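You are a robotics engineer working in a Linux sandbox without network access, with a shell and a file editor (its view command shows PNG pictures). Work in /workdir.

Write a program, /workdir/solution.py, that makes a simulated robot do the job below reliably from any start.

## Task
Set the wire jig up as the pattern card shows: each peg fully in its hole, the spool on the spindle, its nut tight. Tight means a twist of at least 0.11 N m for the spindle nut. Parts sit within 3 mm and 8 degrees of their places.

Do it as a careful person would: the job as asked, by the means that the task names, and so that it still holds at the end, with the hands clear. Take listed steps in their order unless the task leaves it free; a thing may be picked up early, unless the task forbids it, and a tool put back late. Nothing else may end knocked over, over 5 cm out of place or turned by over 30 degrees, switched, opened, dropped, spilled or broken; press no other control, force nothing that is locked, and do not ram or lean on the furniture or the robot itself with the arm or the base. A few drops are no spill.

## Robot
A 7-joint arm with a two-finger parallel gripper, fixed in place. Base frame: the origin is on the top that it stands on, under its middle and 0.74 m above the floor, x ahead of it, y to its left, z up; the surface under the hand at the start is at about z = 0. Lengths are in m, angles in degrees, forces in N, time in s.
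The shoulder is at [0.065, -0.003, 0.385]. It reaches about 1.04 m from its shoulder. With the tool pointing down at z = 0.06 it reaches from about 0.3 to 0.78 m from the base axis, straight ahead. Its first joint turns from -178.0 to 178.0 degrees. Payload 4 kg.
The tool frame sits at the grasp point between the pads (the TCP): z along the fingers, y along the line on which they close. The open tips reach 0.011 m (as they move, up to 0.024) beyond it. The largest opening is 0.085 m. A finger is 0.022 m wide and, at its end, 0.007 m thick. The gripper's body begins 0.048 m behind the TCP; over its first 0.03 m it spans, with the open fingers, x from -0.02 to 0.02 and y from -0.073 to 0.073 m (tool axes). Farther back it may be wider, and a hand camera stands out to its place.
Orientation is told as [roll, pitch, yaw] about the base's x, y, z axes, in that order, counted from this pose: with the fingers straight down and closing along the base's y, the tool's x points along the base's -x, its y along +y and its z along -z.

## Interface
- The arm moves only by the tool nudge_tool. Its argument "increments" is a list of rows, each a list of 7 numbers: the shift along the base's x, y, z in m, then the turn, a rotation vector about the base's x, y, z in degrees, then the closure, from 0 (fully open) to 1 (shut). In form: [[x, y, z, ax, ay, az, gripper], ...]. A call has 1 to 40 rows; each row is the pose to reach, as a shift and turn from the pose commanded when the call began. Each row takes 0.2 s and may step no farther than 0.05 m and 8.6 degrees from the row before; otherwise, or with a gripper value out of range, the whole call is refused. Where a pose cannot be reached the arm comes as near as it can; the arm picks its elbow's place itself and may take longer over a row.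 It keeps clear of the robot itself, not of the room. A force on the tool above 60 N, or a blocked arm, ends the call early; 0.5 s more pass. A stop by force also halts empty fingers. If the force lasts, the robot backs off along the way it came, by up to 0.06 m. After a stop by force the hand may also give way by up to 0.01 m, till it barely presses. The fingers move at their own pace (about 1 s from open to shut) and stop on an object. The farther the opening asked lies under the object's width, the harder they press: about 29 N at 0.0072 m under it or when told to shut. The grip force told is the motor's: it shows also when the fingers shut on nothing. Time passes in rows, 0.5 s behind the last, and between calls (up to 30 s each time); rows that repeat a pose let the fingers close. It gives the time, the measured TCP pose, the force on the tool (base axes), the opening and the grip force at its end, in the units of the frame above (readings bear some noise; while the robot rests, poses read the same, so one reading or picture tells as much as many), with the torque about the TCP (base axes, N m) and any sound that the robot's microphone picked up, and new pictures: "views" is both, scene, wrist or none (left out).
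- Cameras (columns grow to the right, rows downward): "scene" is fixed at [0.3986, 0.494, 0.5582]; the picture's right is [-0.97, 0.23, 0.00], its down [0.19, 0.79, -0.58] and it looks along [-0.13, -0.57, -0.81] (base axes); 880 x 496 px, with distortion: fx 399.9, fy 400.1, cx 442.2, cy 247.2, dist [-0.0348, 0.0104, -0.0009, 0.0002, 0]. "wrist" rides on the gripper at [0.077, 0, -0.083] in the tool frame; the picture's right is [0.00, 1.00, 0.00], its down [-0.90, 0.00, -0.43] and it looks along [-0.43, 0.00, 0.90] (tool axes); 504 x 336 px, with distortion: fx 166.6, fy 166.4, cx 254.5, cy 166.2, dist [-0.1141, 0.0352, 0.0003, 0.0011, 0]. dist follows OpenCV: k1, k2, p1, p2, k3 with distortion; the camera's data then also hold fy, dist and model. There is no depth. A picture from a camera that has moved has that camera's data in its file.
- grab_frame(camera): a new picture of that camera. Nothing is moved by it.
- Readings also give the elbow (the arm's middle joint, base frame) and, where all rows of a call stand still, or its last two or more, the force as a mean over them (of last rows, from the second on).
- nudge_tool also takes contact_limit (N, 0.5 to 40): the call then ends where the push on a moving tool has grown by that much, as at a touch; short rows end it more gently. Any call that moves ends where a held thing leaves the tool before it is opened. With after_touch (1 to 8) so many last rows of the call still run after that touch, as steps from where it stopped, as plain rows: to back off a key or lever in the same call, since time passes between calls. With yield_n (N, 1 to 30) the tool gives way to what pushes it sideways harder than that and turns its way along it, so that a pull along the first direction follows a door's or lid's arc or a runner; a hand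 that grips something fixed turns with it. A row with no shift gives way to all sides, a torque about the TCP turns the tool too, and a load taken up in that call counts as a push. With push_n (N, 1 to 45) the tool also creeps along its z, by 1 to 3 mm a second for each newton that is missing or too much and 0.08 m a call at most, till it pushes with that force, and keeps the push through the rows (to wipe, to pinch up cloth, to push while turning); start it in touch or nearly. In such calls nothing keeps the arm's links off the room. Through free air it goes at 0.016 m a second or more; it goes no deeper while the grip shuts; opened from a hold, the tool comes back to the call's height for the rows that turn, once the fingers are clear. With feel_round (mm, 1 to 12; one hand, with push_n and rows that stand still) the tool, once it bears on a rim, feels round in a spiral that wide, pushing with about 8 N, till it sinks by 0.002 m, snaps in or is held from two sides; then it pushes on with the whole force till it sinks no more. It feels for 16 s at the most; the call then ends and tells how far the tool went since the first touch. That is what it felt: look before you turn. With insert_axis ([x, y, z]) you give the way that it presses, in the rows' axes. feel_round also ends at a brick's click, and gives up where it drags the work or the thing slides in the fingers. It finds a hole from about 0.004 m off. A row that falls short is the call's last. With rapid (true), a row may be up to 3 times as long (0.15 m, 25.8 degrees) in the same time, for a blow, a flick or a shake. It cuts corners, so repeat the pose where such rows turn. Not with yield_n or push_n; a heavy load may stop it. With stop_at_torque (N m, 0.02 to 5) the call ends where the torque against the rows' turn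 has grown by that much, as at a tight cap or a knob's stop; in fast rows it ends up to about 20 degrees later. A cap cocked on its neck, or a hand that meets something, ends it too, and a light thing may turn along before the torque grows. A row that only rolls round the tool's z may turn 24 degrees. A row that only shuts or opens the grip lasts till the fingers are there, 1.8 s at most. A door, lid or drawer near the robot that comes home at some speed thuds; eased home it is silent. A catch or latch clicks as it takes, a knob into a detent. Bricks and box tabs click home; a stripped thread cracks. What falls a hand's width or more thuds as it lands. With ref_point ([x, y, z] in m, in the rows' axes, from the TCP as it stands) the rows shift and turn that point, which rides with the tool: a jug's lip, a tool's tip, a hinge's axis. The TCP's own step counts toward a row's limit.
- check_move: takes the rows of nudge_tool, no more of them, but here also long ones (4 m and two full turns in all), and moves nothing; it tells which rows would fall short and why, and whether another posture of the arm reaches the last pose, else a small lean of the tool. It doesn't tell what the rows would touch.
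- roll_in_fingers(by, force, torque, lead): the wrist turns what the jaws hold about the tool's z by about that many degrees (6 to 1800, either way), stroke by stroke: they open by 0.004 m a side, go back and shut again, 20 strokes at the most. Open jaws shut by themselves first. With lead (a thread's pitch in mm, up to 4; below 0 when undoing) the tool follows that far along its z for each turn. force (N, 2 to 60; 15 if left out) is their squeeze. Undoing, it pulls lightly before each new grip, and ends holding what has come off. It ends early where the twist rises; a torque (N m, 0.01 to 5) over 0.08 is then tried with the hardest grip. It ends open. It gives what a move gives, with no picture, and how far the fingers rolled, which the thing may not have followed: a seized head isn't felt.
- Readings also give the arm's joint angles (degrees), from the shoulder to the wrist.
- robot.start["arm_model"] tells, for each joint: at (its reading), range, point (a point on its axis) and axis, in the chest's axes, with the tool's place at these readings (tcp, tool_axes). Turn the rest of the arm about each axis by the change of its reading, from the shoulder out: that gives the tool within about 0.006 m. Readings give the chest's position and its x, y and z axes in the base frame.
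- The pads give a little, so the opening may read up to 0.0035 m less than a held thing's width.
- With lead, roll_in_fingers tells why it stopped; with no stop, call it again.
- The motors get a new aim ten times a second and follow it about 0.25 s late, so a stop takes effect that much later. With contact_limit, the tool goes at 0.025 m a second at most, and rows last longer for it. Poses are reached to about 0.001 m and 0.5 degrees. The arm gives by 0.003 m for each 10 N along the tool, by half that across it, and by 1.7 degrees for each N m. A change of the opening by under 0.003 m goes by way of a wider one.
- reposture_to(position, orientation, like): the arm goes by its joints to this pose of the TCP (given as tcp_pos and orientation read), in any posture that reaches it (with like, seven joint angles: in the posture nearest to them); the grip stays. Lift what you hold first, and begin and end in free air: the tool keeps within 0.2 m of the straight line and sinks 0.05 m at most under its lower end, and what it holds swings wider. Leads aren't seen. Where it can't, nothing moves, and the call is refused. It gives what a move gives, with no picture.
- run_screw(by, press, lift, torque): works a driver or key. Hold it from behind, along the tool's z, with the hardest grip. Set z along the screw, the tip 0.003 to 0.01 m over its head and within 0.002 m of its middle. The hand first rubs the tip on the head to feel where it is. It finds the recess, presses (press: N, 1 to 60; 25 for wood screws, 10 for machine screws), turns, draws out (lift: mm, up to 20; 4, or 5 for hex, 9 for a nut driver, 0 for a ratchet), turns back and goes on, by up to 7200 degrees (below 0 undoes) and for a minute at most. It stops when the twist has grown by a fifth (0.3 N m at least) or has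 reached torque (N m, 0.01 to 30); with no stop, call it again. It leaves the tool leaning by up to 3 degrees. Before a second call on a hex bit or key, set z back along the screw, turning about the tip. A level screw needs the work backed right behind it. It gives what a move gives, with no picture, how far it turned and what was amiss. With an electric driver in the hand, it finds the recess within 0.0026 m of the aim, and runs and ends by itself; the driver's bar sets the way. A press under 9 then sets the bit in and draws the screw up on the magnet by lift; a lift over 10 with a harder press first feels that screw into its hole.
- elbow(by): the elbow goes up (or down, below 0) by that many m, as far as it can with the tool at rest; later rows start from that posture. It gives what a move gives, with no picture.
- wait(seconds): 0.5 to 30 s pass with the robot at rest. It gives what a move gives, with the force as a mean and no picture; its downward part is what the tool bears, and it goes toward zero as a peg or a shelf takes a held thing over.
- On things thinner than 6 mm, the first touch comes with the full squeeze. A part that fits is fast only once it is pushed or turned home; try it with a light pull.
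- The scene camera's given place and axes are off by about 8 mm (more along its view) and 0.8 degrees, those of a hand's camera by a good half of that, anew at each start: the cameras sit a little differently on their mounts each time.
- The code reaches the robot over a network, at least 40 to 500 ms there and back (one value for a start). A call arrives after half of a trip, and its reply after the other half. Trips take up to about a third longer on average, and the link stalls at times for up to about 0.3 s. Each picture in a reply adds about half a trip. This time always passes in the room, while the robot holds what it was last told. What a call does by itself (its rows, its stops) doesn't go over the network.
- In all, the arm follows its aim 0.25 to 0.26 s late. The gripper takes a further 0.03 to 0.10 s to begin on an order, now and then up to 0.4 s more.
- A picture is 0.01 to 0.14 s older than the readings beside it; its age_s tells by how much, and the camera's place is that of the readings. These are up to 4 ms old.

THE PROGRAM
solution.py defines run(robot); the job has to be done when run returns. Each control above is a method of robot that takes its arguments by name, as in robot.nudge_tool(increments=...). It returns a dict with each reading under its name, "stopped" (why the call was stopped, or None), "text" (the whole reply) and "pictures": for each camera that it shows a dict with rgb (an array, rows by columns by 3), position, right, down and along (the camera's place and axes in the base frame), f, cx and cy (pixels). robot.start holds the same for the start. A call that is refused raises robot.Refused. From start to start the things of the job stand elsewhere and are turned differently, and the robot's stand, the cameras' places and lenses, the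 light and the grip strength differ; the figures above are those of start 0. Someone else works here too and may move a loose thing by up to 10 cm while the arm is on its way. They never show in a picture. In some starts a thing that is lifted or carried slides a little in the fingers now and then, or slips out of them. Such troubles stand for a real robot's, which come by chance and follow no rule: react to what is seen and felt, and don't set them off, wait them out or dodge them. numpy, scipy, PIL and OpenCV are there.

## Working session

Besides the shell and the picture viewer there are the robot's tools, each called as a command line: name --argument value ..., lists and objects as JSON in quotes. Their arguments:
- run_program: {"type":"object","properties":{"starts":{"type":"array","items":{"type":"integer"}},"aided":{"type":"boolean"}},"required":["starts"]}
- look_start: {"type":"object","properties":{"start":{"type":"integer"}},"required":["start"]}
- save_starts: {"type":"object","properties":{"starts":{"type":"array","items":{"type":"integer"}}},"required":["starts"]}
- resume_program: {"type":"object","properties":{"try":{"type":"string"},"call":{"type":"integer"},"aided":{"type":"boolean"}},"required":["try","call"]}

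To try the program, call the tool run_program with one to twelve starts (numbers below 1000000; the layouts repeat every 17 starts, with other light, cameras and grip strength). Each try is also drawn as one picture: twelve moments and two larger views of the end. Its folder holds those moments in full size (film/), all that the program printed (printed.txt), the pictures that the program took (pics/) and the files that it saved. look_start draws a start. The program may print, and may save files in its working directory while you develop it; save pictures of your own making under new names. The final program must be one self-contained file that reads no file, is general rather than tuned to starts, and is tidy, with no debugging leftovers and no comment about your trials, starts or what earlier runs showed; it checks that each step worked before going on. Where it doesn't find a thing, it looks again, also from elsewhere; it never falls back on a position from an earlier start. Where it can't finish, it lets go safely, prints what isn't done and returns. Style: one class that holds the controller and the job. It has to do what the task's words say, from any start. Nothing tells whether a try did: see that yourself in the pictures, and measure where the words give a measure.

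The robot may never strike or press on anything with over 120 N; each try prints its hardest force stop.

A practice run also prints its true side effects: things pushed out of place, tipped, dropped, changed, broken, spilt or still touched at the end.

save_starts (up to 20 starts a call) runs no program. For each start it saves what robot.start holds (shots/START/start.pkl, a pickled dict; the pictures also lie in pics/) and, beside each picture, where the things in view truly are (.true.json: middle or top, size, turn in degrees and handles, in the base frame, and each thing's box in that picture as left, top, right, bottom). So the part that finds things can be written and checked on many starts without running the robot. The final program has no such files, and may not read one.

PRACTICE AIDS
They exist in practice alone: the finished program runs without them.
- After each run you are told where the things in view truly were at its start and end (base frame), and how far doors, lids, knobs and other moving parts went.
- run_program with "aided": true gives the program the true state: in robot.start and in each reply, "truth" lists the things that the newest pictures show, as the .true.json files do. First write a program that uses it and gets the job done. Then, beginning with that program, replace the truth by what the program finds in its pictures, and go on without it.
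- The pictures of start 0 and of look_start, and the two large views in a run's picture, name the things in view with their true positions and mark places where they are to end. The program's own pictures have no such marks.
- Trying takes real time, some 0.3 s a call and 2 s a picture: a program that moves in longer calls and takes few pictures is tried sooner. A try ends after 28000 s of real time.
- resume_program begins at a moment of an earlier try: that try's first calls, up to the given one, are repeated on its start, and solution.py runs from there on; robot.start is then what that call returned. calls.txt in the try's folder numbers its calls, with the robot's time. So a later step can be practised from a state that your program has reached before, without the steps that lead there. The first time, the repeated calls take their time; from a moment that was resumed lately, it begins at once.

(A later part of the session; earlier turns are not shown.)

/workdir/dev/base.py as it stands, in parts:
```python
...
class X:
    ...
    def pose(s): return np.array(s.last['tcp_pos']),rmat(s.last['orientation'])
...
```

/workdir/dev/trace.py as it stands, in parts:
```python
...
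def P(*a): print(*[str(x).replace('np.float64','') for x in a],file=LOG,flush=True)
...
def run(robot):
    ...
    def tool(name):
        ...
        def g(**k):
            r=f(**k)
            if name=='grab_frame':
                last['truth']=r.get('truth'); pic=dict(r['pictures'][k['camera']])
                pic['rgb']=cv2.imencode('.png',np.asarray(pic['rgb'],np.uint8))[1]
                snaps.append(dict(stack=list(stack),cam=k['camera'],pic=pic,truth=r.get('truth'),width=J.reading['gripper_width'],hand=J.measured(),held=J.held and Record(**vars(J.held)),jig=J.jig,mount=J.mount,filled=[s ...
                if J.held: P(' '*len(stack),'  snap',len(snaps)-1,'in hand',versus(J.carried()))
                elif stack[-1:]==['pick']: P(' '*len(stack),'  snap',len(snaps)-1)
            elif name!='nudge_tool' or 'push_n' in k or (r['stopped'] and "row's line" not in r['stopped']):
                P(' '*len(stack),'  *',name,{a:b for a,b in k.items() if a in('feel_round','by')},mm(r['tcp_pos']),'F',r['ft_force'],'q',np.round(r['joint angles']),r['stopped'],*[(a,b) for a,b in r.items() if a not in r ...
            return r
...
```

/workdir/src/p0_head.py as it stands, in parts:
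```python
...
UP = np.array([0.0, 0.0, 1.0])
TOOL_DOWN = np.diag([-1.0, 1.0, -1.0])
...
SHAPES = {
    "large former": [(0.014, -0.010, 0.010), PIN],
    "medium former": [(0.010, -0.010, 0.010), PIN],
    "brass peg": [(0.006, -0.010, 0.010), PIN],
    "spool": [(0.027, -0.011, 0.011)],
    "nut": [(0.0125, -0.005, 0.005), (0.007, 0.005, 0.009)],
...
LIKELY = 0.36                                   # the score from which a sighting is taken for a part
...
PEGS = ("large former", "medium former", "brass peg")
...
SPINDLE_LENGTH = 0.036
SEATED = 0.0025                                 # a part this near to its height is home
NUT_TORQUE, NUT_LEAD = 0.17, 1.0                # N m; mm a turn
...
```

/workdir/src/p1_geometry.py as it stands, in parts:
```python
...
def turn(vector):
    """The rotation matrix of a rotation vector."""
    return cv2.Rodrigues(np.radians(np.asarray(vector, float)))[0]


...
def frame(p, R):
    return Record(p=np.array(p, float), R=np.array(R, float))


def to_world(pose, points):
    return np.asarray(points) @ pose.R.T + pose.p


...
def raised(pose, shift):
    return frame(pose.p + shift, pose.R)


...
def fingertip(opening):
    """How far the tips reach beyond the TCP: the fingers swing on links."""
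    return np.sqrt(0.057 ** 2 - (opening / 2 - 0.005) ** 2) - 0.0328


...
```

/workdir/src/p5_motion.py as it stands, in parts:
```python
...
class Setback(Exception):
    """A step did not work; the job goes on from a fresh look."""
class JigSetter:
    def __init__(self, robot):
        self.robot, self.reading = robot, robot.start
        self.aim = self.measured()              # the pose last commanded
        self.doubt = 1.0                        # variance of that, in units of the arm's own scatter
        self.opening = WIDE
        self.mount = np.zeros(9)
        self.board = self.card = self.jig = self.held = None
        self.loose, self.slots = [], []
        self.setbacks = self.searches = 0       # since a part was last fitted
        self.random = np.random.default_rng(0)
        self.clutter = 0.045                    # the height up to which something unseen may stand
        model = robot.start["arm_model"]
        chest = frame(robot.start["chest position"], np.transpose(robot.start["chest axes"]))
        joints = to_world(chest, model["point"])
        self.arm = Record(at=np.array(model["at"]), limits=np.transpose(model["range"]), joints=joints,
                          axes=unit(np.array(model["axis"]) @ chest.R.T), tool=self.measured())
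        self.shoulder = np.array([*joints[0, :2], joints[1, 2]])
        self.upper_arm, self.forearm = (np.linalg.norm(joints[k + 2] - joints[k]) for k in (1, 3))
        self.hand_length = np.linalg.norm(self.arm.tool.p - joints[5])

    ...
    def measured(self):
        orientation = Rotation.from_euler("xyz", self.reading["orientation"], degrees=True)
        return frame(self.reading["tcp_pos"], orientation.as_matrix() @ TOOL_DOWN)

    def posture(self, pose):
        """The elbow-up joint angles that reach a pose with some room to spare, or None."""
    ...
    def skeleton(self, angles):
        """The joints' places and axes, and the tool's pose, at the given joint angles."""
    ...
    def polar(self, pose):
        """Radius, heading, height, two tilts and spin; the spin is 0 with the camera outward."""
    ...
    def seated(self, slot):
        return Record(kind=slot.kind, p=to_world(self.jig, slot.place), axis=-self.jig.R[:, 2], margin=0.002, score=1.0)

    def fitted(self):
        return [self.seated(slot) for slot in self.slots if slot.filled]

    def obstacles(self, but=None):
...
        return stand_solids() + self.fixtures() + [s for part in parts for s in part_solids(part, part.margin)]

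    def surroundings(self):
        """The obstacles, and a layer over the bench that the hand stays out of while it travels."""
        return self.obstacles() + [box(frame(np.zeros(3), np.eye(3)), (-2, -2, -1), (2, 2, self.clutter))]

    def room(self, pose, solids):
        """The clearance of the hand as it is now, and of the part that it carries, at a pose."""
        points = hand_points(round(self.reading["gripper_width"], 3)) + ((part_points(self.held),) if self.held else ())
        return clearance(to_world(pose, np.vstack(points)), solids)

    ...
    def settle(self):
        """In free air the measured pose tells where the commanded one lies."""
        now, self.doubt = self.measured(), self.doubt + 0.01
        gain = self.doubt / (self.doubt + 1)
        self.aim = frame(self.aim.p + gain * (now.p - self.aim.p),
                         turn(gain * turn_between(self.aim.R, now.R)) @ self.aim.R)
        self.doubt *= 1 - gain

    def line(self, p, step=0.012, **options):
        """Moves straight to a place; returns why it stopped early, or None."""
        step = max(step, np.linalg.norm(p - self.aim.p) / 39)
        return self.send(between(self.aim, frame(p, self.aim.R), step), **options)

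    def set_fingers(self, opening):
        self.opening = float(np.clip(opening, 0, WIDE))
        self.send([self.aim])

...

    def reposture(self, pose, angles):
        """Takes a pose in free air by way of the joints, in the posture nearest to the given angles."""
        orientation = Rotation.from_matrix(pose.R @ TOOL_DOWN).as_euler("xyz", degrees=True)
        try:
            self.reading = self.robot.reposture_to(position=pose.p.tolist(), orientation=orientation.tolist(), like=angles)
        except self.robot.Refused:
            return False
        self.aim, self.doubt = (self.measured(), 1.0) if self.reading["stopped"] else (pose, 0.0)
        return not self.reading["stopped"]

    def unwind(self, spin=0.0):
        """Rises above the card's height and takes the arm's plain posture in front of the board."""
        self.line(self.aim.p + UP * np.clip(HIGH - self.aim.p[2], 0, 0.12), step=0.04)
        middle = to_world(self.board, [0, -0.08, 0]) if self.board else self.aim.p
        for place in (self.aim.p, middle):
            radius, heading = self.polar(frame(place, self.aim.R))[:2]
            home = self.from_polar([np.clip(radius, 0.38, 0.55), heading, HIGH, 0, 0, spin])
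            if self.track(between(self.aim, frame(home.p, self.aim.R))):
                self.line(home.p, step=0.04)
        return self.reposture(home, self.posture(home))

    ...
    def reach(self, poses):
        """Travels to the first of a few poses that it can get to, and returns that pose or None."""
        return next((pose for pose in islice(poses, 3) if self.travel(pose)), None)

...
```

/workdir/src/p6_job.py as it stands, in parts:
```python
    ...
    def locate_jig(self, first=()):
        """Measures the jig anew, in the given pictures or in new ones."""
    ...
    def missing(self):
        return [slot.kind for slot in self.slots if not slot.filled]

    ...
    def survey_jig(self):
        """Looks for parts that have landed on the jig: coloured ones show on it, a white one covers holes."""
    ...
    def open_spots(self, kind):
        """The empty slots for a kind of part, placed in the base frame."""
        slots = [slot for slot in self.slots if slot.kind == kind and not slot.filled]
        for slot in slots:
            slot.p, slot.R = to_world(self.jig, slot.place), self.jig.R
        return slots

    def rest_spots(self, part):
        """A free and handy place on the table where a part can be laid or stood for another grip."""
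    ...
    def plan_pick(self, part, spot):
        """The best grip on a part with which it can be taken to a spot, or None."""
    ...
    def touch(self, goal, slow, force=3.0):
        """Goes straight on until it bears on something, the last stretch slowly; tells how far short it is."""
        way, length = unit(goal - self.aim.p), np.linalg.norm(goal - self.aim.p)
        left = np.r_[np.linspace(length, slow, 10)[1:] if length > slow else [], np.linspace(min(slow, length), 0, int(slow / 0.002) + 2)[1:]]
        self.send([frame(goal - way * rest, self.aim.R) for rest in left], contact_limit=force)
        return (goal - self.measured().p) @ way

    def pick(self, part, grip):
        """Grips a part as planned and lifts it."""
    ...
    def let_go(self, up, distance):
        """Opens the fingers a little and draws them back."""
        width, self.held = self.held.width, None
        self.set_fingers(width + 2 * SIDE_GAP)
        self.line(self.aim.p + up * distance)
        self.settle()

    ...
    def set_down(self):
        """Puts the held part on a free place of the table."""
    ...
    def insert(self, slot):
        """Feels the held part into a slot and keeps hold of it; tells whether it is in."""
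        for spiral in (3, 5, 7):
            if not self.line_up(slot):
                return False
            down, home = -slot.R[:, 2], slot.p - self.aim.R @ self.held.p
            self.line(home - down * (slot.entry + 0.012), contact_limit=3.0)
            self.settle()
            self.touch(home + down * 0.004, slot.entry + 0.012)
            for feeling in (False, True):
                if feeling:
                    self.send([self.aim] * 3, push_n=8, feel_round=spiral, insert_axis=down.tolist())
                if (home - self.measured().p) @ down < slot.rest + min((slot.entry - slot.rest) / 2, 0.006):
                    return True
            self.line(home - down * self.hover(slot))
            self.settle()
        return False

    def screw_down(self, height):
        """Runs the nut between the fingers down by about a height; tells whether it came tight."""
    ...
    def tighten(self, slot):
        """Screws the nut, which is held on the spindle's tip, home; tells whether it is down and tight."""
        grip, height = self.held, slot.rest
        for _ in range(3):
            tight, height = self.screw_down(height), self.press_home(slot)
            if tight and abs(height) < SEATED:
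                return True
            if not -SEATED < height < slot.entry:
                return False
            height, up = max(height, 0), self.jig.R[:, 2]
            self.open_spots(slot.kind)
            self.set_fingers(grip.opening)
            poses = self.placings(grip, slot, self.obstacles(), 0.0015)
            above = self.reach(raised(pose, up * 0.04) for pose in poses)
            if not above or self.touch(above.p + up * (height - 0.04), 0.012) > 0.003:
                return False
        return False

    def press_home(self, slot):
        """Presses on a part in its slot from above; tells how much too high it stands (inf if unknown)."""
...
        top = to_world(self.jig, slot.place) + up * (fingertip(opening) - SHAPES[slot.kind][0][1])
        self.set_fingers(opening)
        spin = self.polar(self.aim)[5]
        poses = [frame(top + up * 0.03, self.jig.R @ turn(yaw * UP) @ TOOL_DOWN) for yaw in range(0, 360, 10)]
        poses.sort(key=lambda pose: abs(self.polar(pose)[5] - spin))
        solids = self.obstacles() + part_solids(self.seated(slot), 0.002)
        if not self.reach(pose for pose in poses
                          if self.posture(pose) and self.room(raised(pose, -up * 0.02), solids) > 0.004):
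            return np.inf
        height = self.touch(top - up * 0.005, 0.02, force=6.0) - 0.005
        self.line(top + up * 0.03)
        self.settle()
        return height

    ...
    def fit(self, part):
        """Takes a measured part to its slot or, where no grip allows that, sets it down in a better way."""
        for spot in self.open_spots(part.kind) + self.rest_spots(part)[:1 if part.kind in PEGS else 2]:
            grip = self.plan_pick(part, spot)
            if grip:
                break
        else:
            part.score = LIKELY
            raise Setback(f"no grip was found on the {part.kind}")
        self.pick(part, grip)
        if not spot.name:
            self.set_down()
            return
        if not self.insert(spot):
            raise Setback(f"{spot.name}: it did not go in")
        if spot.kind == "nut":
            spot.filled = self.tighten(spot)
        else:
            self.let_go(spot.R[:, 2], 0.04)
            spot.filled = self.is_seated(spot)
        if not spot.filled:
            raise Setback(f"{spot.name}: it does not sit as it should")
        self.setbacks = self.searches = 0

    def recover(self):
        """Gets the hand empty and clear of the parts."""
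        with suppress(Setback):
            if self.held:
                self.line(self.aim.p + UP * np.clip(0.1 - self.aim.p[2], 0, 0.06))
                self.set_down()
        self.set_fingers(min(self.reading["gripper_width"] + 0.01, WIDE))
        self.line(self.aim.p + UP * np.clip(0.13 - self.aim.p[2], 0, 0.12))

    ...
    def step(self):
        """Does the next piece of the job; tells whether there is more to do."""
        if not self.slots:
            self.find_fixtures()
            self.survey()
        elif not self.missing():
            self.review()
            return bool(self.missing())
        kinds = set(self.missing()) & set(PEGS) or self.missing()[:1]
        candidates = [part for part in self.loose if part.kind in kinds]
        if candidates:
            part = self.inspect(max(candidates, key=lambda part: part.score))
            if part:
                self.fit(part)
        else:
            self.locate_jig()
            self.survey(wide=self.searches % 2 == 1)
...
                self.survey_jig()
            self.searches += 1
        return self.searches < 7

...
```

```bash
cd /workdir; cat > dev/ed.py <<'E'
def sub(path, pairs):
    s=open(path).read()
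    for a,b in pairs:
        assert s.count(a)==1,(path,a,s.count(a))
        s=s.replace(a,b)
    open(path,'w').write(s)
def cut(path,a,b,new):
    s=open(path).read(); i=s.index(a); j=s.index(b,i) if b else len(s); open(path,'w').write(s[:i]+new+s[j:])
P0,P1,P2,P3,P4,P5,P6=['/workdir/src/p%s.py'%n for n in '0_head 1_geometry 2_scene 3_parts 4_grips 5_motion 6_job'.split()]
E
python - <<'E'
exec(open('/workdir/dev/ed.py').read())
cut(P5,'    def reposture','    def unwind','''    def reposture(self, pose, angles, splits=2):
        """Takes a pose by way of the joints, near the given angles; a swing too wide for one call is split."""
        orientation = Rotation.from_matrix(pose.R @ TOOL_DOWN).as_euler("xyz", degrees=True).tolist()
        try:
            self.reading = self.robot.reposture_to(position=pose.p.tolist(), orientation=orientation, like=angles)
        except self.robot.Refused:
            way = np.linspace(self.reading["joint angles"], angles, 13)
            poses, solids = [self.skeleton(step)[2] for step in way], self.surroundings()
            clear = all(map(self.arm_clear, way[1:])) and min(self.room(step, solids) for step in poses) > 0.025
            return (splits > 0 and clear and self.reposture(poses[6], way[6].tolist(), splits - 1)
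                    and self.reposture(pose, angles, splits - 1))
        self.aim, self.doubt = (self.measured(), 1.0) if self.reading["stopped"] else (pose, 0.0)
        return not self.reading["stopped"]

''')
cut(P6,'    def press_home','    def recover','''    def press_home(self, slot, force=3.0):
        """Presses on a part in its slot from above; tells how much too high it stands (inf if unknown)."""
        opening, up = {"spool": 0.040, "nut": 0.012}.get(slot.kind, 0.0), self.jig.R[:, 2]
        top = to_world(self.jig, slot.place) + up * (fingertip(opening) - SHAPES[slot.kind][0][1])
        self.set_fingers(opening)
        spin = self.polar(self.aim)[5]
        poses = [frame(top + up * 0.03, self.jig.R @ turn(yaw * UP) @ TOOL_DOWN) for yaw in range(0, 360, 10)]
        poses.sort(key=lambda pose: abs(self.polar(pose)[5] - spin))
        solids = self.obstacles(but=slot)
        if not self.reach(pose for pose in poses
                          if self.posture(pose) and self.room(raised(pose, -up * 0.035), solids) > 0):
            return np.inf
        height = self.touch(top - up * 0.010, 0.025, force) - 0.010
        self.line(top + up * 0.03)
        self.settle()
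        return height

    def is_seated(self, slot):
        """Whether a part is felt to be fully home; in doubt the jig is measured anew for a firmer press."""
        if not SEATED[0] < self.press_home(slot) < SEATED[1]:
            self.locate_jig()
            return SEATED[0] < self.press_home(slot, force=7.0) < SEATED[1]
        return True

    def fit(self, part):
        """Takes a measured part to its slot or, where no grip allows that, sets it down in a better way."""
        for spot in self.open_spots(part.kind) + self.rest_spots(part)[:1 if part.kind in PEGS else 2]:
            grip = self.plan_pick(part, spot)
            if grip:
                break
        else:
            part.score = LIKELY
            raise Setback(f"no grip was found on the {part.kind}")
        self.pick(part, grip)
        if not spot.name:
            self.set_down()
            return
        if not self.insert(spot):
            raise Setback(f"{spot.name}: it did not go in")
        if spot.kind == "nut":
            spot.filled = self.tighten(spot)
        else:
            self.let_go(spot.R[:, 2], 0.04)
            self.unchecked = spot

    def check(self):
        """Makes sure of the part that was last let go in its slot; if it isn't there, looks for it nearby."""
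        slot = self.unchecked
        slot.filled, self.unchecked = self.is_seated(slot), None
        if slot.filled:
            self.setbacks = self.searches = 0
        else:
            self.survey_jig()
            raise Setback(f"{slot.name}: it does not sit as it should")

''')
sub(P6,[('''            tight, height = self.screw_down(height), self.press_home(slot)
            if tight and abs(height) < SEATED:
                return True
            if not -SEATED < height < slot.entry:
''','''            tight, height = self.screw_down(height), self.press_home(slot)
            if tight and SEATED[0] < height < SEATED[1]:
                return True
            if not SEATED[0] < height < slot.entry:
'''),
('''        elif not self.missing():
''','''        if self.unchecked:
            self.check()
        if not self.missing():
'''),
('''            spot.filled = self.tighten(spot)
''','''            spot.filled = self.tighten(spot)
            if not spot.filled:
                raise Setback("the nut did not come tight")
'''),
('''            self.touch(home + down * 0.004, slot.entry + 0.012)
''','''            if self.touch(home + down * 0.004, slot.entry + 0.012) > slot.entry + 0.015:
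                self.line(self.aim.p - down * 0.02)
                self.unchecked = slot if slot.kind != "nut" else None
                return False
''')])
sub(P5,[('''        parts = [part for part in self.loose + self.fitted() if part is not but and part.score >= LIKELY]
''','''        parts = [part for part in self.loose if part is not but and part.score >= LIKELY] + self.fitted(but)
'''),
('''    def fitted(self):
        return [self.seated(slot) for slot in self.slots if slot.filled]
''','''    def fitted(self, but=None):
        return [self.seated(slot) for slot in self.slots if slot is not but and (slot.filled or slot is self.unchecked)]
'''),
('self.jig = self.held = None','self.jig = self.held = None\n        self.unchecked = None                   # the slot that is to be felt next')])
sub(P0,[('SEATED = 0.0025                                 # a part this near to its height is home','SEATED = (-0.0075, 0.0025)                      # heights felt on a part that is home; the jig may rock')])
sub('dev/trace.py',[('''            r=f(**k)
''','''            try: r=f(**k)
            except robot.Refused as e: P(' '*len(stack),'  * REFUSED',name,str(e)[:200]); raise
''')])
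E
sed -n '/def step/,$p' src/p6_job.py
```

```text
    def step(self):
        """Does the next piece of the job; tells whether there is more to do."""
        if not self.slots:
            self.find_fixtures()
            self.survey()
        if self.unchecked:
            self.check()
        if not self.missing():
            self.review()
            return bool(self.missing())
        kinds = set(self.missing()) & set(PEGS) or self.missing()[:1]
        candidates = [part for part in self.loose if part.kind in kinds]
        if candidates:
            part = self.inspect(max(candidates, key=lambda part: part.score))
            if part:
                self.fit(part)
        else:
            self.locate_jig()
            self.survey(wide=self.searches % 2 == 1)
            if not any(part.kind in kinds and part.score > LIKELY for part in self.loose):
                self.survey_jig()
            self.searches += 1
        return self.searches < 7

    def run(self):
        for _ in range(90):
            try:
                if not self.step():
                    break
            except (Setback, self.robot.Refused) as setback:
                print(f"Setback: {setback}.")
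                self.setbacks += 1
                self.recover()
                if self.setbacks >= 10:
                    break
        self.recover()
        undone = [slot.name for slot in self.slots if not slot.filled] if self.slots else ["everything"]
        print("Not done: " + "; ".join(undone) if undone else "The jig is set up as the card shows.")


def run(robot):
    JigSetter(robot).run()
```

```bash
cd /workdir && cat mk.sh && wc -l src/*
```

```text
#!/bin/bash
cd /workdir; cat src/p[0-9]*.py $@ > solution.py; python -m py_compile solution.py && wc -l solution.py
   61 src/p0_head.py
  246 src/p1_geometry.py
  223 src/p2_scene.py
  228 src/p3_parts.py
   93 src/p4_grips.py
  299 src/p5_motion.py
  462 src/p6_job.py
 1612 total
```

```bash
cd /workdir && cat src/p0_head.py src/p1_geometry.py src/p2_scene.py
```

```text
"""Sets the wire jig up as its pattern card shows: pegs, spool and thumb nut.

The hand camera is calibrated on the jig's holes. Each part is measured from several sides just
before it is picked, stood up in the hand if it lies or leans, and felt into its place.
Lengths are in m, angles in degrees, forces in N.
"""
from contextlib import suppress
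from functools import lru_cache
from itertools import chain, islice, product
from types import SimpleNamespace as Record

import cv2
import numpy as np
from scipy import ndimage
from scipy.optimize import least_squares
from scipy.spatial.transform import Rotation

UP = np.array([0.0, 0.0, 1.0])
TOOL_DOWN = np.diag([-1.0, 1.0, -1.0])
WIDE = 0.0853                                   # the fingers' full opening
PAD_HALF, PAD_LENGTH = 0.011, 0.0375
LINK_RADIUS = 0.075                             # of the upper arm and forearm, with a margin
HIGH = 0.38                                     # a height at which the hand clears everything
CAMERA = np.array([0.077, 0.0, -0.083])         # the hand camera in the tool frame

# A part is a stack of rods (radius, from, to) along its axis, which points down once it is fitted.
PIN = (0.0023, 0.010, 0.021)
SHAPES = {
    "large former": [(0.014, -0.010, 0.010), PIN],
    "medium former": [(0.010, -0.010, 0.010), PIN],
    "brass peg": [(0.006, -0.010, 0.010), PIN],
    "spool": [(0.027, -0.011, 0.011)],
    "nut": [(0.0125, -0.005, 0.005), (0.007, 0.005, 0.009)],
}
SIDE_GAP = 0.005                                # between each open finger and a part
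PITCHES = sorted({sign * pitch for sign in (1, -1)                     # of a part between the pads
                  for pitch in (0, 10, 20, 30, 40, 45, 50, 55, 70, 90, 110, 125, 130, 135, 140, 150)})
PAINT = {"large former": 0, "spool": 0, "medium former": 1, "brass peg": 2, "nut": 2}     # white, blue, brass
LIKELY = 0.36                                   # the score from which a sighting is taken for a part
RIM = 12                                        # points compared along each edge of an outline
PEGS = ("large former", "medium former", "brass peg")

# The jig's frame: the middle hole on the plate's top, x from column A to G, y from row 7 to 1.
CELLS = [(column, row) for column in range(7) for row in range(7)]
GRID = np.array([[column - 3, 3 - row, 0.0] for column, row in CELLS])
JIG_PITCH, PLATE_HALF, JIG_HEIGHT = 0.020, 0.080, 0.022
SPINDLE = np.array([0.115, 0.020, -0.012])      # its foot
SPINDLE_LENGTH = 0.036
SEATED = (-0.0075, 0.0025)                      # heights felt on a part that is home; the jig may rock
NUT_TORQUE, NUT_LEAD = 0.17, 1.0                # N m; mm a turn

# The parts board's frame: its middle on the table, with the rails towards -x.
BOARD_HALF, BOARD_TOP, RAIL_TOP = np.array([0.290, 0.095]), 0.012, 0.026
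WALLS = (0.68, 0.44)                            # the room's corner, in which the bench stands
RAILS = [((-0.277, y - 0.0115), (-0.107, y + 0.0115)) for y in (-0.052, 0.0, 0.052)]

# The card's frame: the middle dot of its drawing, x to the right, y up its face.
CARD_PITCH, CARD_LEAN, CARD_MIDDLE = 0.0318, 30.0, 0.1185
CARD_LOW, CARD_HIGH = np.array([-0.144, -0.132]), np.array([0.276, 0.167])


# ---------------------------------------------------------------- geometry

def dot(a, b):
    return np.einsum("...i,...i->...", a, b)[..., None]


def unit(v):
    return v / np.maximum(np.sqrt(dot(v, v)), 1e-12)


def turn(vector):
    """The rotation matrix of a rotation vector."""
    return cv2.Rodrigues(np.radians(np.asarray(vector, float)))[0]


def turn_between(start, end):
    """The rotation vector that takes one orientation to another."""
    return Rotation.from_matrix(end @ np.swapaxes(start, -1, -2)).as_rotvec(degrees=True)


def angle(a, b):
    return np.degrees(np.arccos(np.clip(np.sum(unit(a) * unit(b), axis=-1), -1, 1)))


def axes_along(z):
    """Some right-handed axes whose third one is z."""
    x = unit(np.cross(np.where(np.abs(z[..., 2:]) < 0.9, UP, [1.0, 0, 0]), z))
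    return np.stack([x, np.cross(z, x), z], axis=-1)


def frame(p, R):
    return Record(p=np.array(p, float), R=np.array(R, float))


def to_world(pose, points):
    return np.asarray(points) @ pose.R.T + pose.p


def to_local(pose, points):
    return (np.asarray(points) - pose.p) @ pose.R


def mesh(*ranges):
    """All combinations of the given coordinates, one point a row."""
    return np.stack(np.meshgrid(*ranges, indexing="ij"), axis=-1).reshape(-1, len(ranges))


def box(pose, low, high, margin=0.0):
    low, high = np.array(low), np.array(high)
    return Record(p=to_world(pose, (low + high) / 2), R=pose.R, half=(high - low) / 2, round=False,
                  margin=margin)


def rod(origin, axis, radius, start, end, margin=0.0):
    return Record(p=origin + axis * (start + end) / 2, R=axes_along(axis), round=True, margin=margin,
                  half=np.array([radius, radius, (end - start) / 2]))


def width_of(kind):
    return 2 * SHAPES[kind][0][0]


def part_solids(part, margin=0.0):
    return [rod(part.p, part.axis, *piece, margin) for piece in SHAPES[part.kind]]


def gap_to(solid, points):
    """The signed distance of points from a box or rod."""
    local = solid.R.T @ (points.reshape(-1, 3) - solid.p).T
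    if solid.round:
        local = np.stack([np.sqrt(local[0] ** 2 + local[1] ** 2), local[2]])
    excess = np.abs(local) - solid.half[-len(local):, None]
    gap = np.sqrt(np.sum(np.maximum(excess, 0) ** 2, axis=0)) + np.minimum(excess.max(axis=0), 0)
    return gap.reshape(points.shape[:-1])


def clearance(points, solids, far=0.03):
    """The least distance, up to `far`, of a set of points from the table and the solids' margins."""
    low, high = points.min(axis=0), points.max(axis=0)
    least = min(far, low[2])
    for solid in solids:
        extent = np.abs(solid.R) @ solid.half + max(least + solid.margin, 0)
        if np.all(solid.p + extent > low) and np.all(solid.p - extent < high):
            least = min(least, gap_to(solid, points).min() - solid.margin)
    return least


def hidden(eye, points, solids):
    """Which points lie behind one of the boxes as seen from eye."""
    blocked = np.zeros(points.shape[:-1], bool)
    for solid in solids:
        start = to_local(solid, eye)
        step = to_local(solid, points) - start + 1e-12
        a, b = (-solid.half - start) / step, (solid.half - start) / step
        enter, leave = np.minimum(a, b).max(axis=-1), np.maximum(a, b).min(axis=-1)
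        blocked |= (enter < leave) & (enter < 0.995) & (leave > 0)
    return blocked


def raised(pose, shift):
    return frame(pose.p + shift, pose.R)


def rows_needed(start, end, step=0.042, twist=7.2):
    return max(np.linalg.norm(end.p - start.p) / step, np.linalg.norm(turn_between(start.R, end.R)) / twist, 1e-6)


def between(start, end, *limits):
    """Evenly spaced poses after start and up to end, no farther apart than the limits."""
    count, twist = np.ceil(rows_needed(start, end, *limits)), turn_between(start.R, end.R)
    return [frame(start.p + (end.p - start.p) * k, turn(twist * k) @ start.R) for k in np.arange(1, count + 1) / count]


def skin(low, high, spacing):
    """Points on the faces of an axis-parallel box."""
    points = mesh(*[np.linspace(a, b, int(np.ceil((b - a) / spacing)) + 1) for a, b in zip(low, high)])
    return points[np.any(np.isclose(points, low) | np.isclose(points, high), axis=1)]


def tube(radius, start, end, spacing):
    """Points on the side of a rod along z."""
    around = np.linspace(0, 2 * np.pi, max(8, int(2 * np.pi * radius / spacing)), endpoint=False)
    a, z = mesh(around, np.linspace(start, end, int((end - start) / spacing) + 2)).T
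    return np.c_[radius * np.cos(a), radius * np.sin(a), z]


def part_points(part):
    points = np.vstack([tube(*piece, 0.004) for piece in SHAPES[part.kind]])
    return to_world(frame(part.p, axes_along(part.axis)), points)


def fingertip(opening):
    """How far the tips reach beyond the TCP: the fingers swing on links."""
    return np.sqrt(0.057 ** 2 - (opening / 2 - 0.005) ** 2) - 0.0328


@lru_cache(maxsize=None)
def hand_pieces(opening):
    """Convex pieces of the fingers and of the rest of the hand, as points in the tool frame."""
    tip, y = fingertip(opening), opening / 2
    finger = [skin((-PAD_HALF, y, tip - PAD_LENGTH), (PAD_HALF, y + 0.007, tip), 0.0037),
              skin((-0.008, y + 0.007, tip - PAD_LENGTH), (0.008, y + 0.013, tip - 0.005), 0.006),
              skin((-0.015, y, tip - 0.056), (0.015, y + 0.028, tip - 0.038), 0.008),
              skin((-0.019, y / 2 + 0.003, tip - 0.078), (0.019, min(y + 0.044, 0.074), tip - 0.054), 0.01)]
    body = [skin((-0.020, -0.074, -0.100), (0.020, 0.074, -0.050), 0.012),
            skin((0.062, -0.016, -0.118), (0.095, 0.016, -0.082), 0.009),
            skin((-0.057, -0.016, -0.125), (-0.030, 0.016, -0.084), 0.009),
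            skin((0.030, -0.048, -0.172), (0.082, 0.048, -0.136), 0.018),
            tube(0.039, -0.200, -0.100, 0.016), tube(0.052, -0.360, -0.215, 0.03)]
    return finger + [piece * [1, -1, 1] for piece in finger], body


@lru_cache(maxsize=None)
def hand_points(opening):
    fingers, body = hand_pieces(opening)
    return np.vstack(fingers), np.vstack(body)


def jig_solids(jig):
    foot = to_world(jig, SPINDLE)
    return [box(jig, (-PLATE_HALF, -PLATE_HALF, -0.012), (PLATE_HALF, PLATE_HALF, 0)),
            box(jig, (-0.083, -0.083, -JIG_HEIGHT), (0.150, 0.083, -0.012)),
            rod(foot, jig.R[:, 2], 0.0045, 0, SPINDLE_LENGTH)]


def board_solids(board):
    return [box(board, (*-BOARD_HALF, 0), (*BOARD_HALF, BOARD_TOP))] + [
        box(board, (*low, BOARD_TOP), (*high, RAIL_TOP)) for low, high in RAILS]


def wall_solids(board):
    return [box(board, (WALLS[0], -2, -1), (2, 2, 2)), box(board, (-2, WALLS[1], -1), (2, 2, 2))]


def card_solid(card):
    return box(card, (*CARD_LOW, -0.2), (*CARD_HIGH, 0), margin=0.004)


def stand_solids():
    base = frame(np.zeros(3), np.eye(3))
    return [box(base, (-0.09, -0.145, 0), (0.13, 0.22, 0.105), margin=0.01),
            rod(np.array([0.06, 0, 0]), UP, 0.05, 0, 0.45, margin=0.02),
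            rod(np.array([-0.055, 0.15, 0]), UP, 0.03, 0, 1.0, margin=0.02)]


# ---------------------------------------------------------------- cameras

def make_view(picture, mount=np.zeros(9), opening=None):
    """A picture with its camera model. `mount` corrects the camera's place, turn and lens."""
    u, _, vt = np.linalg.svd(np.array([picture["right"], picture["down"], picture["along"]]).T)
    view = Record(rgb=np.asarray(picture["rgb"], np.float32), told=frame(picture["position"], u @ vt),
                  lens=np.array([picture["f"], picture.get("fy", picture["f"]), picture["cx"], picture["cy"]]),
                  dist=np.array(picture.get("dist", np.zeros(5)), float), opening=opening, maps={})
    remount(view, mount)
    view.free = np.ones(view.rgb.shape[:2], np.float32)
    if opening is not None:
        view.free -= hand_mask(view, round(opening, 3))
    return view


def remount(view, mount):
    view.p, view.R = to_world(view.told, mount[:3]), view.told.R @ turn(mount[3:6])
    view.focal, view.centre = view.lens[:2] * (1 + mount[6]), view.lens[2:] + mount[7:9]
    return view


def project(view, points):
    """The pixels at which points appear; those far out of sight land far outside the picture."""
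    p, R = view.p.astype(points.dtype), view.R.astype(points.dtype)
    x, y, depth = R.T @ (points.reshape(-1, 3) - p).T
    x, y = (np.clip(across / np.maximum(depth, 1e-4), -5, 5) for across in (x, y))
    k1, k2, p1, p2, k3, fx, fy, cx, cy = np.r_[view.dist, view.focal, view.centre].tolist()
    r2 = x * x + y * y
    k = 1 + r2 * (k1 + r2 * (k2 + r2 * k3)) + 2 * (p1 * y + p2 * x)
    return np.stack([(x * k + p2 * r2) * fx + cx, (y * k + p1 * r2) * fy + cy], axis=-1).reshape(*points.shape[:-1], 2)


def hand_mask(view, opening):
    """Where the hand covers its own camera's picture, with a margin."""
    tilt = np.radians(25.5)
    mounted = np.array([[0, -np.cos(tilt), -np.sin(tilt)], [1, 0, 0], [0, -np.sin(tilt), np.cos(tilt)]])
    camera = Record(p=CAMERA, R=mounted, dist=view.dist, focal=view.lens[:2], centre=view.lens[2:])
    shift = to_local(view.told, view.p)
    camera.p, camera.R = CAMERA + mounted @ shift, mounted @ view.told.R.T @ view.R
    fingers, body = hand_pieces(opening)
    mask = np.zeros(view.rgb.shape[:2], np.uint8)
    for piece in fingers + body[:1]:
        pixels = np.clip(project(camera, piece), -2000, 2000).astype(np.int32)
        cv2.fillConvexPoly(mask, cv2.convexHull(pixels), 1)
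    return cv2.dilate(mask, np.ones((7, 7), np.uint8))


def sample(image, pixels):
    """An image's values at any array of pixel positions; zero outside of it."""
    flat = pixels.reshape(-1, 2).astype(np.float32)
    padded = np.vstack([flat, np.zeros((-len(flat) % 512, 2), np.float32)]).reshape(-1, 512, 2)
    values = cv2.remap(image, padded, None, cv2.INTER_LINEAR, borderMode=cv2.BORDER_CONSTANT)
    return values.reshape(-1, *image.shape[2:])[:len(flat)].reshape(*pixels.shape[:-1], *image.shape[2:])


def sheet(pose, low, high, step):
    """A grid of points in a frame's x-y plane, indexed [x, y]."""
    x, y = (np.arange(a, b + step / 2, step) for a, b in zip(low, high))
    return to_world(pose, mesh(x, y, [0.0])).reshape(len(x), len(y), 3)


# ---------------------------------------------------------------- finding the fixed things

def ramp(values, low, high):
    return np.clip((values - low) / (high - low), 0, 1).astype(np.float32)


def tones(view):
    """Each pixel's log brightness, its green against red, and its green against blue."""
    if "tones" not in view.maps:
        red, green, blue = np.moveaxis(np.log(cv2.GaussianBlur(view.rgb, (0, 0), 0.6) + 4), 2, 0)
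        view.maps["tones"] = np.dstack([green, green - red, green - blue])
    return view.maps["tones"]


def overlay(views, points, measure, solids=()):
    """The mean of a measure of the pictures at points in space, and how many pictures show each."""
    total = count = np.zeros(points.shape[:-1], np.float32)
    for view in views:
        pixels = project(view, points)
        seen = sample(view.free, pixels) * ~hidden(view.p, points, solids)
        total, count = total + seen * sample(measure(view), pixels), count + seen
    return (total / np.maximum(count, 0.5)).astype(np.float32), count


def best_placing(layers, pose, points, size, turns):
    """Slides and turns stencils over maps of a frame's sheet; gives the best score and its frame."""
    step = np.linalg.norm(points[1, 0] - points[0, 0])
    span = np.arange(-int(size / step), int(size / step) + 1, dtype=np.float32) * step
    offsets = mesh(span, span).reshape(len(span), len(span), 2)
    best = -np.inf, None
    for spin in (turn(degrees * UP) for degrees in turns):
        local = offsets @ spin[:2, :2].astype(np.float32)
        score = sum(cv2.filter2D(values, -1, stencil(local).astype(np.float32), borderType=cv2.BORDER_CONSTANT)
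                    for values, stencil in layers) * step ** 2
        if score.max() > best[0]:
            best = score.max(), frame(points[np.unravel_index(score.argmax(), score.shape)], pose.R @ spin)
    return best


def inside(points, low, high, blur=0.003):
    """One within a rectangle and zero outside of it, with a soft edge."""
    (left, front), (right, back), x, y = low, high, points[..., 0], points[..., 1]
    depth = np.minimum(np.minimum(x - left, right - x), np.minimum(y - front, back - y))
    return ramp(depth, -blur / 2, blur / 2)


def felt(view):
    """One on the board's green felt, a little below zero on wood."""
    _, against_red, against_blue = np.moveaxis(tones(view), 2, 0)
    return (ramp(against_red, 0.08, 0.2) * ramp(against_blue, -0.05, 0.05)
            - 0.3 * ramp(-against_red, -0.03, 0.05) * ramp(against_blue, 0.2, 0.3))


def find_board(views, near=None):
    """The parts board's frame, from anywhere on the bench or close to an earlier guess; or None."""
    def stencil(points):
        rails = sum(inside(points, low, high) for low, high in RAILS)
        return 2 * (inside(points, 0.003 - BOARD_HALF, BOARD_HALF - 0.003) - rails) - inside(
            points, -0.03 - BOARD_HALF, BOARD_HALF + 0.03)

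    searches = [(0.002, 0.35, np.arange(-3, 3.1, 0.3))]
    if near is None:
        near, searches = frame([0.45, 0, 0], np.eye(3)), [(0.008, 0.8, range(0, 360, 3))] + searches
    near = frame(near.p + UP * BOARD_TOP, near.R)
    for step, size, turns in searches:
        points = sheet(near, (-size, -size), (size, size), step)
        score, near = best_placing([(overlay(views, points, felt)[0], stencil)], near, points, 0.345, turns)
    return frame(near.p * [1, 1, 0], near.R) if score > 0.025 else None


def neutral(view):
    """One on white, grey and black; zero on wood, felt, brass and blue."""
    _, against_red, against_blue = np.moveaxis(tones(view), 2, 0)
    return ramp(-np.abs(against_red + 0.02), -0.2, -0.12) * ramp(-np.abs(against_blue - 0.05), -0.25, -0.17)


def dots(brightness, step, size):
    """How much darker than all around them the spots of up to the given size are, in a rectified map."""
    width = int(size / step) | 1
    closed = cv2.morphologyEx(brightness, cv2.MORPH_CLOSE, cv2.getStructuringElement(cv2.MORPH_ELLIPSE, (width, width)))
    return closed - brightness


def lattice(points, pitch, blur):
    """A stencil of seven by seven dots, with a ring around each that cancels it."""
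    nearest = np.clip(np.round(points[..., :2] / pitch), -3, 3) * pitch
    spread = np.sum((points[..., :2] - nearest) ** 2, axis=-1) / (2 * blur ** 2)
    return np.exp(-spread) - 0.25 * np.exp(-spread / 4)


def measure_dots(view, pose, pitch, size, solids=()):
    """The lattice places (in the pose's frame) whose dots show plainly, and the pixels of their middles."""
    step = pitch / 40
    around = sheet(frame(np.zeros(3), np.eye(3)), (-14 * step,) * 2, (14 * step,) * 2, step)
    radius = np.linalg.norm(around, axis=-1)
    places, pixels = [], []
    for place in GRID * pitch:
        middle = place
        for _ in range(3):
            patch = project(view, to_world(pose, middle + around))
            level = sample(tones(view)[..., 0], patch)
            rim = (radius > 1.15 * size) & (radius < 1.45 * size)
            slope = np.linalg.lstsq(np.c_[around[rim][:, :2], np.ones(rim.sum())], level[rim], rcond=None)[0]
            dark = around[..., :2] @ slope[:2] + slope[2] - level
            depth = dark[radius < size].max()
            weight = np.maximum(dark - 0.3 * depth, 0) * (radius < 1.15 * size) + 1e-9
            middle = middle + np.tensordot(weight, around, 2) / weight.sum()
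        if (depth > 0.12 and dark[rim].std() < 0.2 * depth and sample(view.free, patch).min() > 0.99
                and np.linalg.norm(middle - place) < 0.3 * pitch and not hidden(view.p, to_world(pose, middle), solids)):
            places.append(place)
            pixels.append(project(view, to_world(pose, middle)))
    return np.array(places).reshape(-1, 3), np.array(pixels).reshape(-1, 2)


def nudged(pose, change):
    return frame(to_world(pose, change[:3]), pose.R @ turn(change[3:6]))


def fit_dots(sightings, pose, mount=None):
    """Fits a frame, and the camera's mount if one is given, to (view, places, pixels) sightings.

    Returns the frame, the mount and each sighting's median miss in pixels.
    """
    scale = np.array([1e-3] * 3 + [0.3] * 3 + [1e-3] * 3 + [0.3] * 3 + [0.003, 0.5, 0.5])

    def misses(x):
        x = x * scale[:len(x)]
        return [project(view if mount is None else remount(view, x[6:]), to_world(nudged(pose, x), places)) - pixels
                for view, places, pixels in sightings]

    start = np.zeros(6) if mount is None else np.r_[np.zeros(6), mount] / scale
    x = least_squares(lambda x: np.r_[np.vstack(misses(x)).ravel(), 0.03 * x[6:], 0.01 * x[:6]], start,
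                      loss="soft_l1", f_scale=0.3).x
    errors = [np.median(np.linalg.norm(miss, axis=1)) for miss in misses(x)]
    x *= scale[:len(x)]
    return nudged(pose, x), x[6:], errors


def find_jig(view, near, reach, turns, solids=()):
    """The jig's frame and the sighting of its holes in one picture, searching round a guess; or None."""
    def plate(points):
        return 2 * inside(points, -half, half) - inside(points, -half - 0.015, half + 0.015)

    def tab(points):
        return inside(points, (0.085, -0.07), (0.14, 0.07))

    pose, half = near, np.full(2, PLATE_HALF)
    for step, span, spins in ((0.004, reach, turns), (0.0015, 0.025, np.arange(-5, 5.1, 1))):
        points = sheet(pose, (-0.16 - span,) * 2, (0.16 + span,) * 2, step)
        grey, seen = overlay([view], points, neutral, solids)
        level = sample(tones(view)[..., 0], project(view, points))
        light = ramp(level - np.median(tones(view)[..., 0][view.free > 0]), -0.75, -0.55)
        layers = [(grey * light - 0.5 * (1 - grey * light) * seen.astype(np.float32), plate), (grey * (1 - light), tab)]
        if step < 0.002:
            holes = np.minimum(dots(level, step, 0.011), 0.4) * cv2.erode(seen.astype(np.float32), np.ones((7, 7)))
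            layers.append((150 * holes, lambda local: lattice(local, JIG_PITCH, 0.0022)))
        pose = best_placing(layers, pose, points, 0.175, spins)[1]
    for _ in range(2):
        sighting = (view, *measure_dots(view, pose, JIG_PITCH, 0.0045, solids))
        if len(sighting[1]) < 14:
            return None
        pose, _, errors = fit_dots([sighting], pose)
    return (pose, sighting) if errors[0] < 0.5 and angle(pose.R[:, 2], UP) < 20 else None


def card_frame(board, x, y, yaw):
    return frame(to_world(board, [x, y, CARD_MIDDLE]), board.R @ turn(yaw * UP) @ turn([90 - CARD_LEAN, 0, 0]))


def panel_edges(view, card):
    """How much lighter the paper is than the drawing's grey panel, across the panel's two sides."""
    pairs = mesh([3.35, -3.35, 3.76, -3.76], np.arange(-2.5, 3), [0.0]).reshape(2, 2, -1, 3) * CARD_PITCH
    pixels = project(view, to_world(card, pairs))
    panel, paper = sample(tones(view)[..., 0], pixels)
    return np.median((paper - panel) * (sample(view.free, pixels).min(axis=0) > 0.99), axis=1)


def find_card(view, board):
    """The frame of the card, which leans behind the board, from the dots of its drawing; or None."""
    level = tones(view)[..., 0]
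    ring = [np.roll(level, (round(4 * np.sin(a)), round(4 * np.cos(a))), (0, 1)) for a in np.arange(12) * np.pi / 6]
    spots = cv2.GaussianBlur(np.clip(np.min(ring, axis=0) - level, 0, 0.3) * view.free, (0, 0), 1.2)
    shifts, best = np.arange(-0.22, 0.12, 0.003), (-1, None)
    for y, yaw in product(np.arange(0.14, 0.33, 0.003), np.arange(-24, 25, 1.5)):
        poses = card_frame(board, 0, y, yaw)
        points = to_world(poses, GRID * CARD_PITCH) + shifts[:, None, None] * board.R[:, 0]
        score = np.sqrt(sample(spots, project(view, points))).sum(axis=1)
        best = max(best, (score.max(), (shifts[score.argmax()], y, yaw)))
    pose = card_frame(board, *best[1])
    for _ in range(2):
        sighting = (view, *measure_dots(view, pose, CARD_PITCH, 0.0065))
        if len(sighting[1]) < 18:
            return None
        pose, _, errors = fit_dots([sighting], pose)
        pose = max((raised(pose, pose.R[:, 0] * columns * CARD_PITCH) for columns in (0, -1, 1)),
                   key=lambda card: panel_edges(view, card).clip(-0.05, 0.05).sum())
    standing = abs(angle(pose.R[:, 1], UP) - CARD_LEAN) < 6 and abs(pose.p[2] - CARD_MIDDLE) < 0.014
    return pose if errors[0] < 0.5 and standing and panel_edges(view, pose).min() > 0.02 else None


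def read_card(view, card):
    """The kind of peg that the drawing's discs ask for in each cell, or None if it isn't all legible."""
    def pixels(places, offsets):
        return project(view, to_world(card, places[:, None] + offsets))

    places = GRID * CARD_PITCH
    rings, middles = (pixels(places, tube(radius, 0, 0, 0.003)) for radius in (0.009, 0.001))
    if sample(view.free, rings).min() < 0.99:
        return None
    panel = np.median(sample(tones(view), pixels(places, np.array([[0.5, 0.5, 0]]) * CARD_PITCH)), axis=0)
    pattern = {}
    for cell, inner, outer in zip(CELLS, *(np.median(sample(tones(view), at), axis=1) - panel for at in (middles, rings))):
        if inner[2] < -0.3:
            pattern[cell] = "medium former"
        elif inner[2] > 0.3 and outer[2] > 0.12:
            pattern[cell] = "brass peg"
        elif inner[0] > outer[0] - 0.07:
            pattern[cell] = "large former"
    large = np.array([cell for cell, kind in pattern.items() if kind == "large former"]).reshape(-1, 2)
    crowded = any(np.any(np.abs(large - cell).sum(axis=1) == 1) for cell in pattern)
    return pattern if pattern and not crowded else None
```

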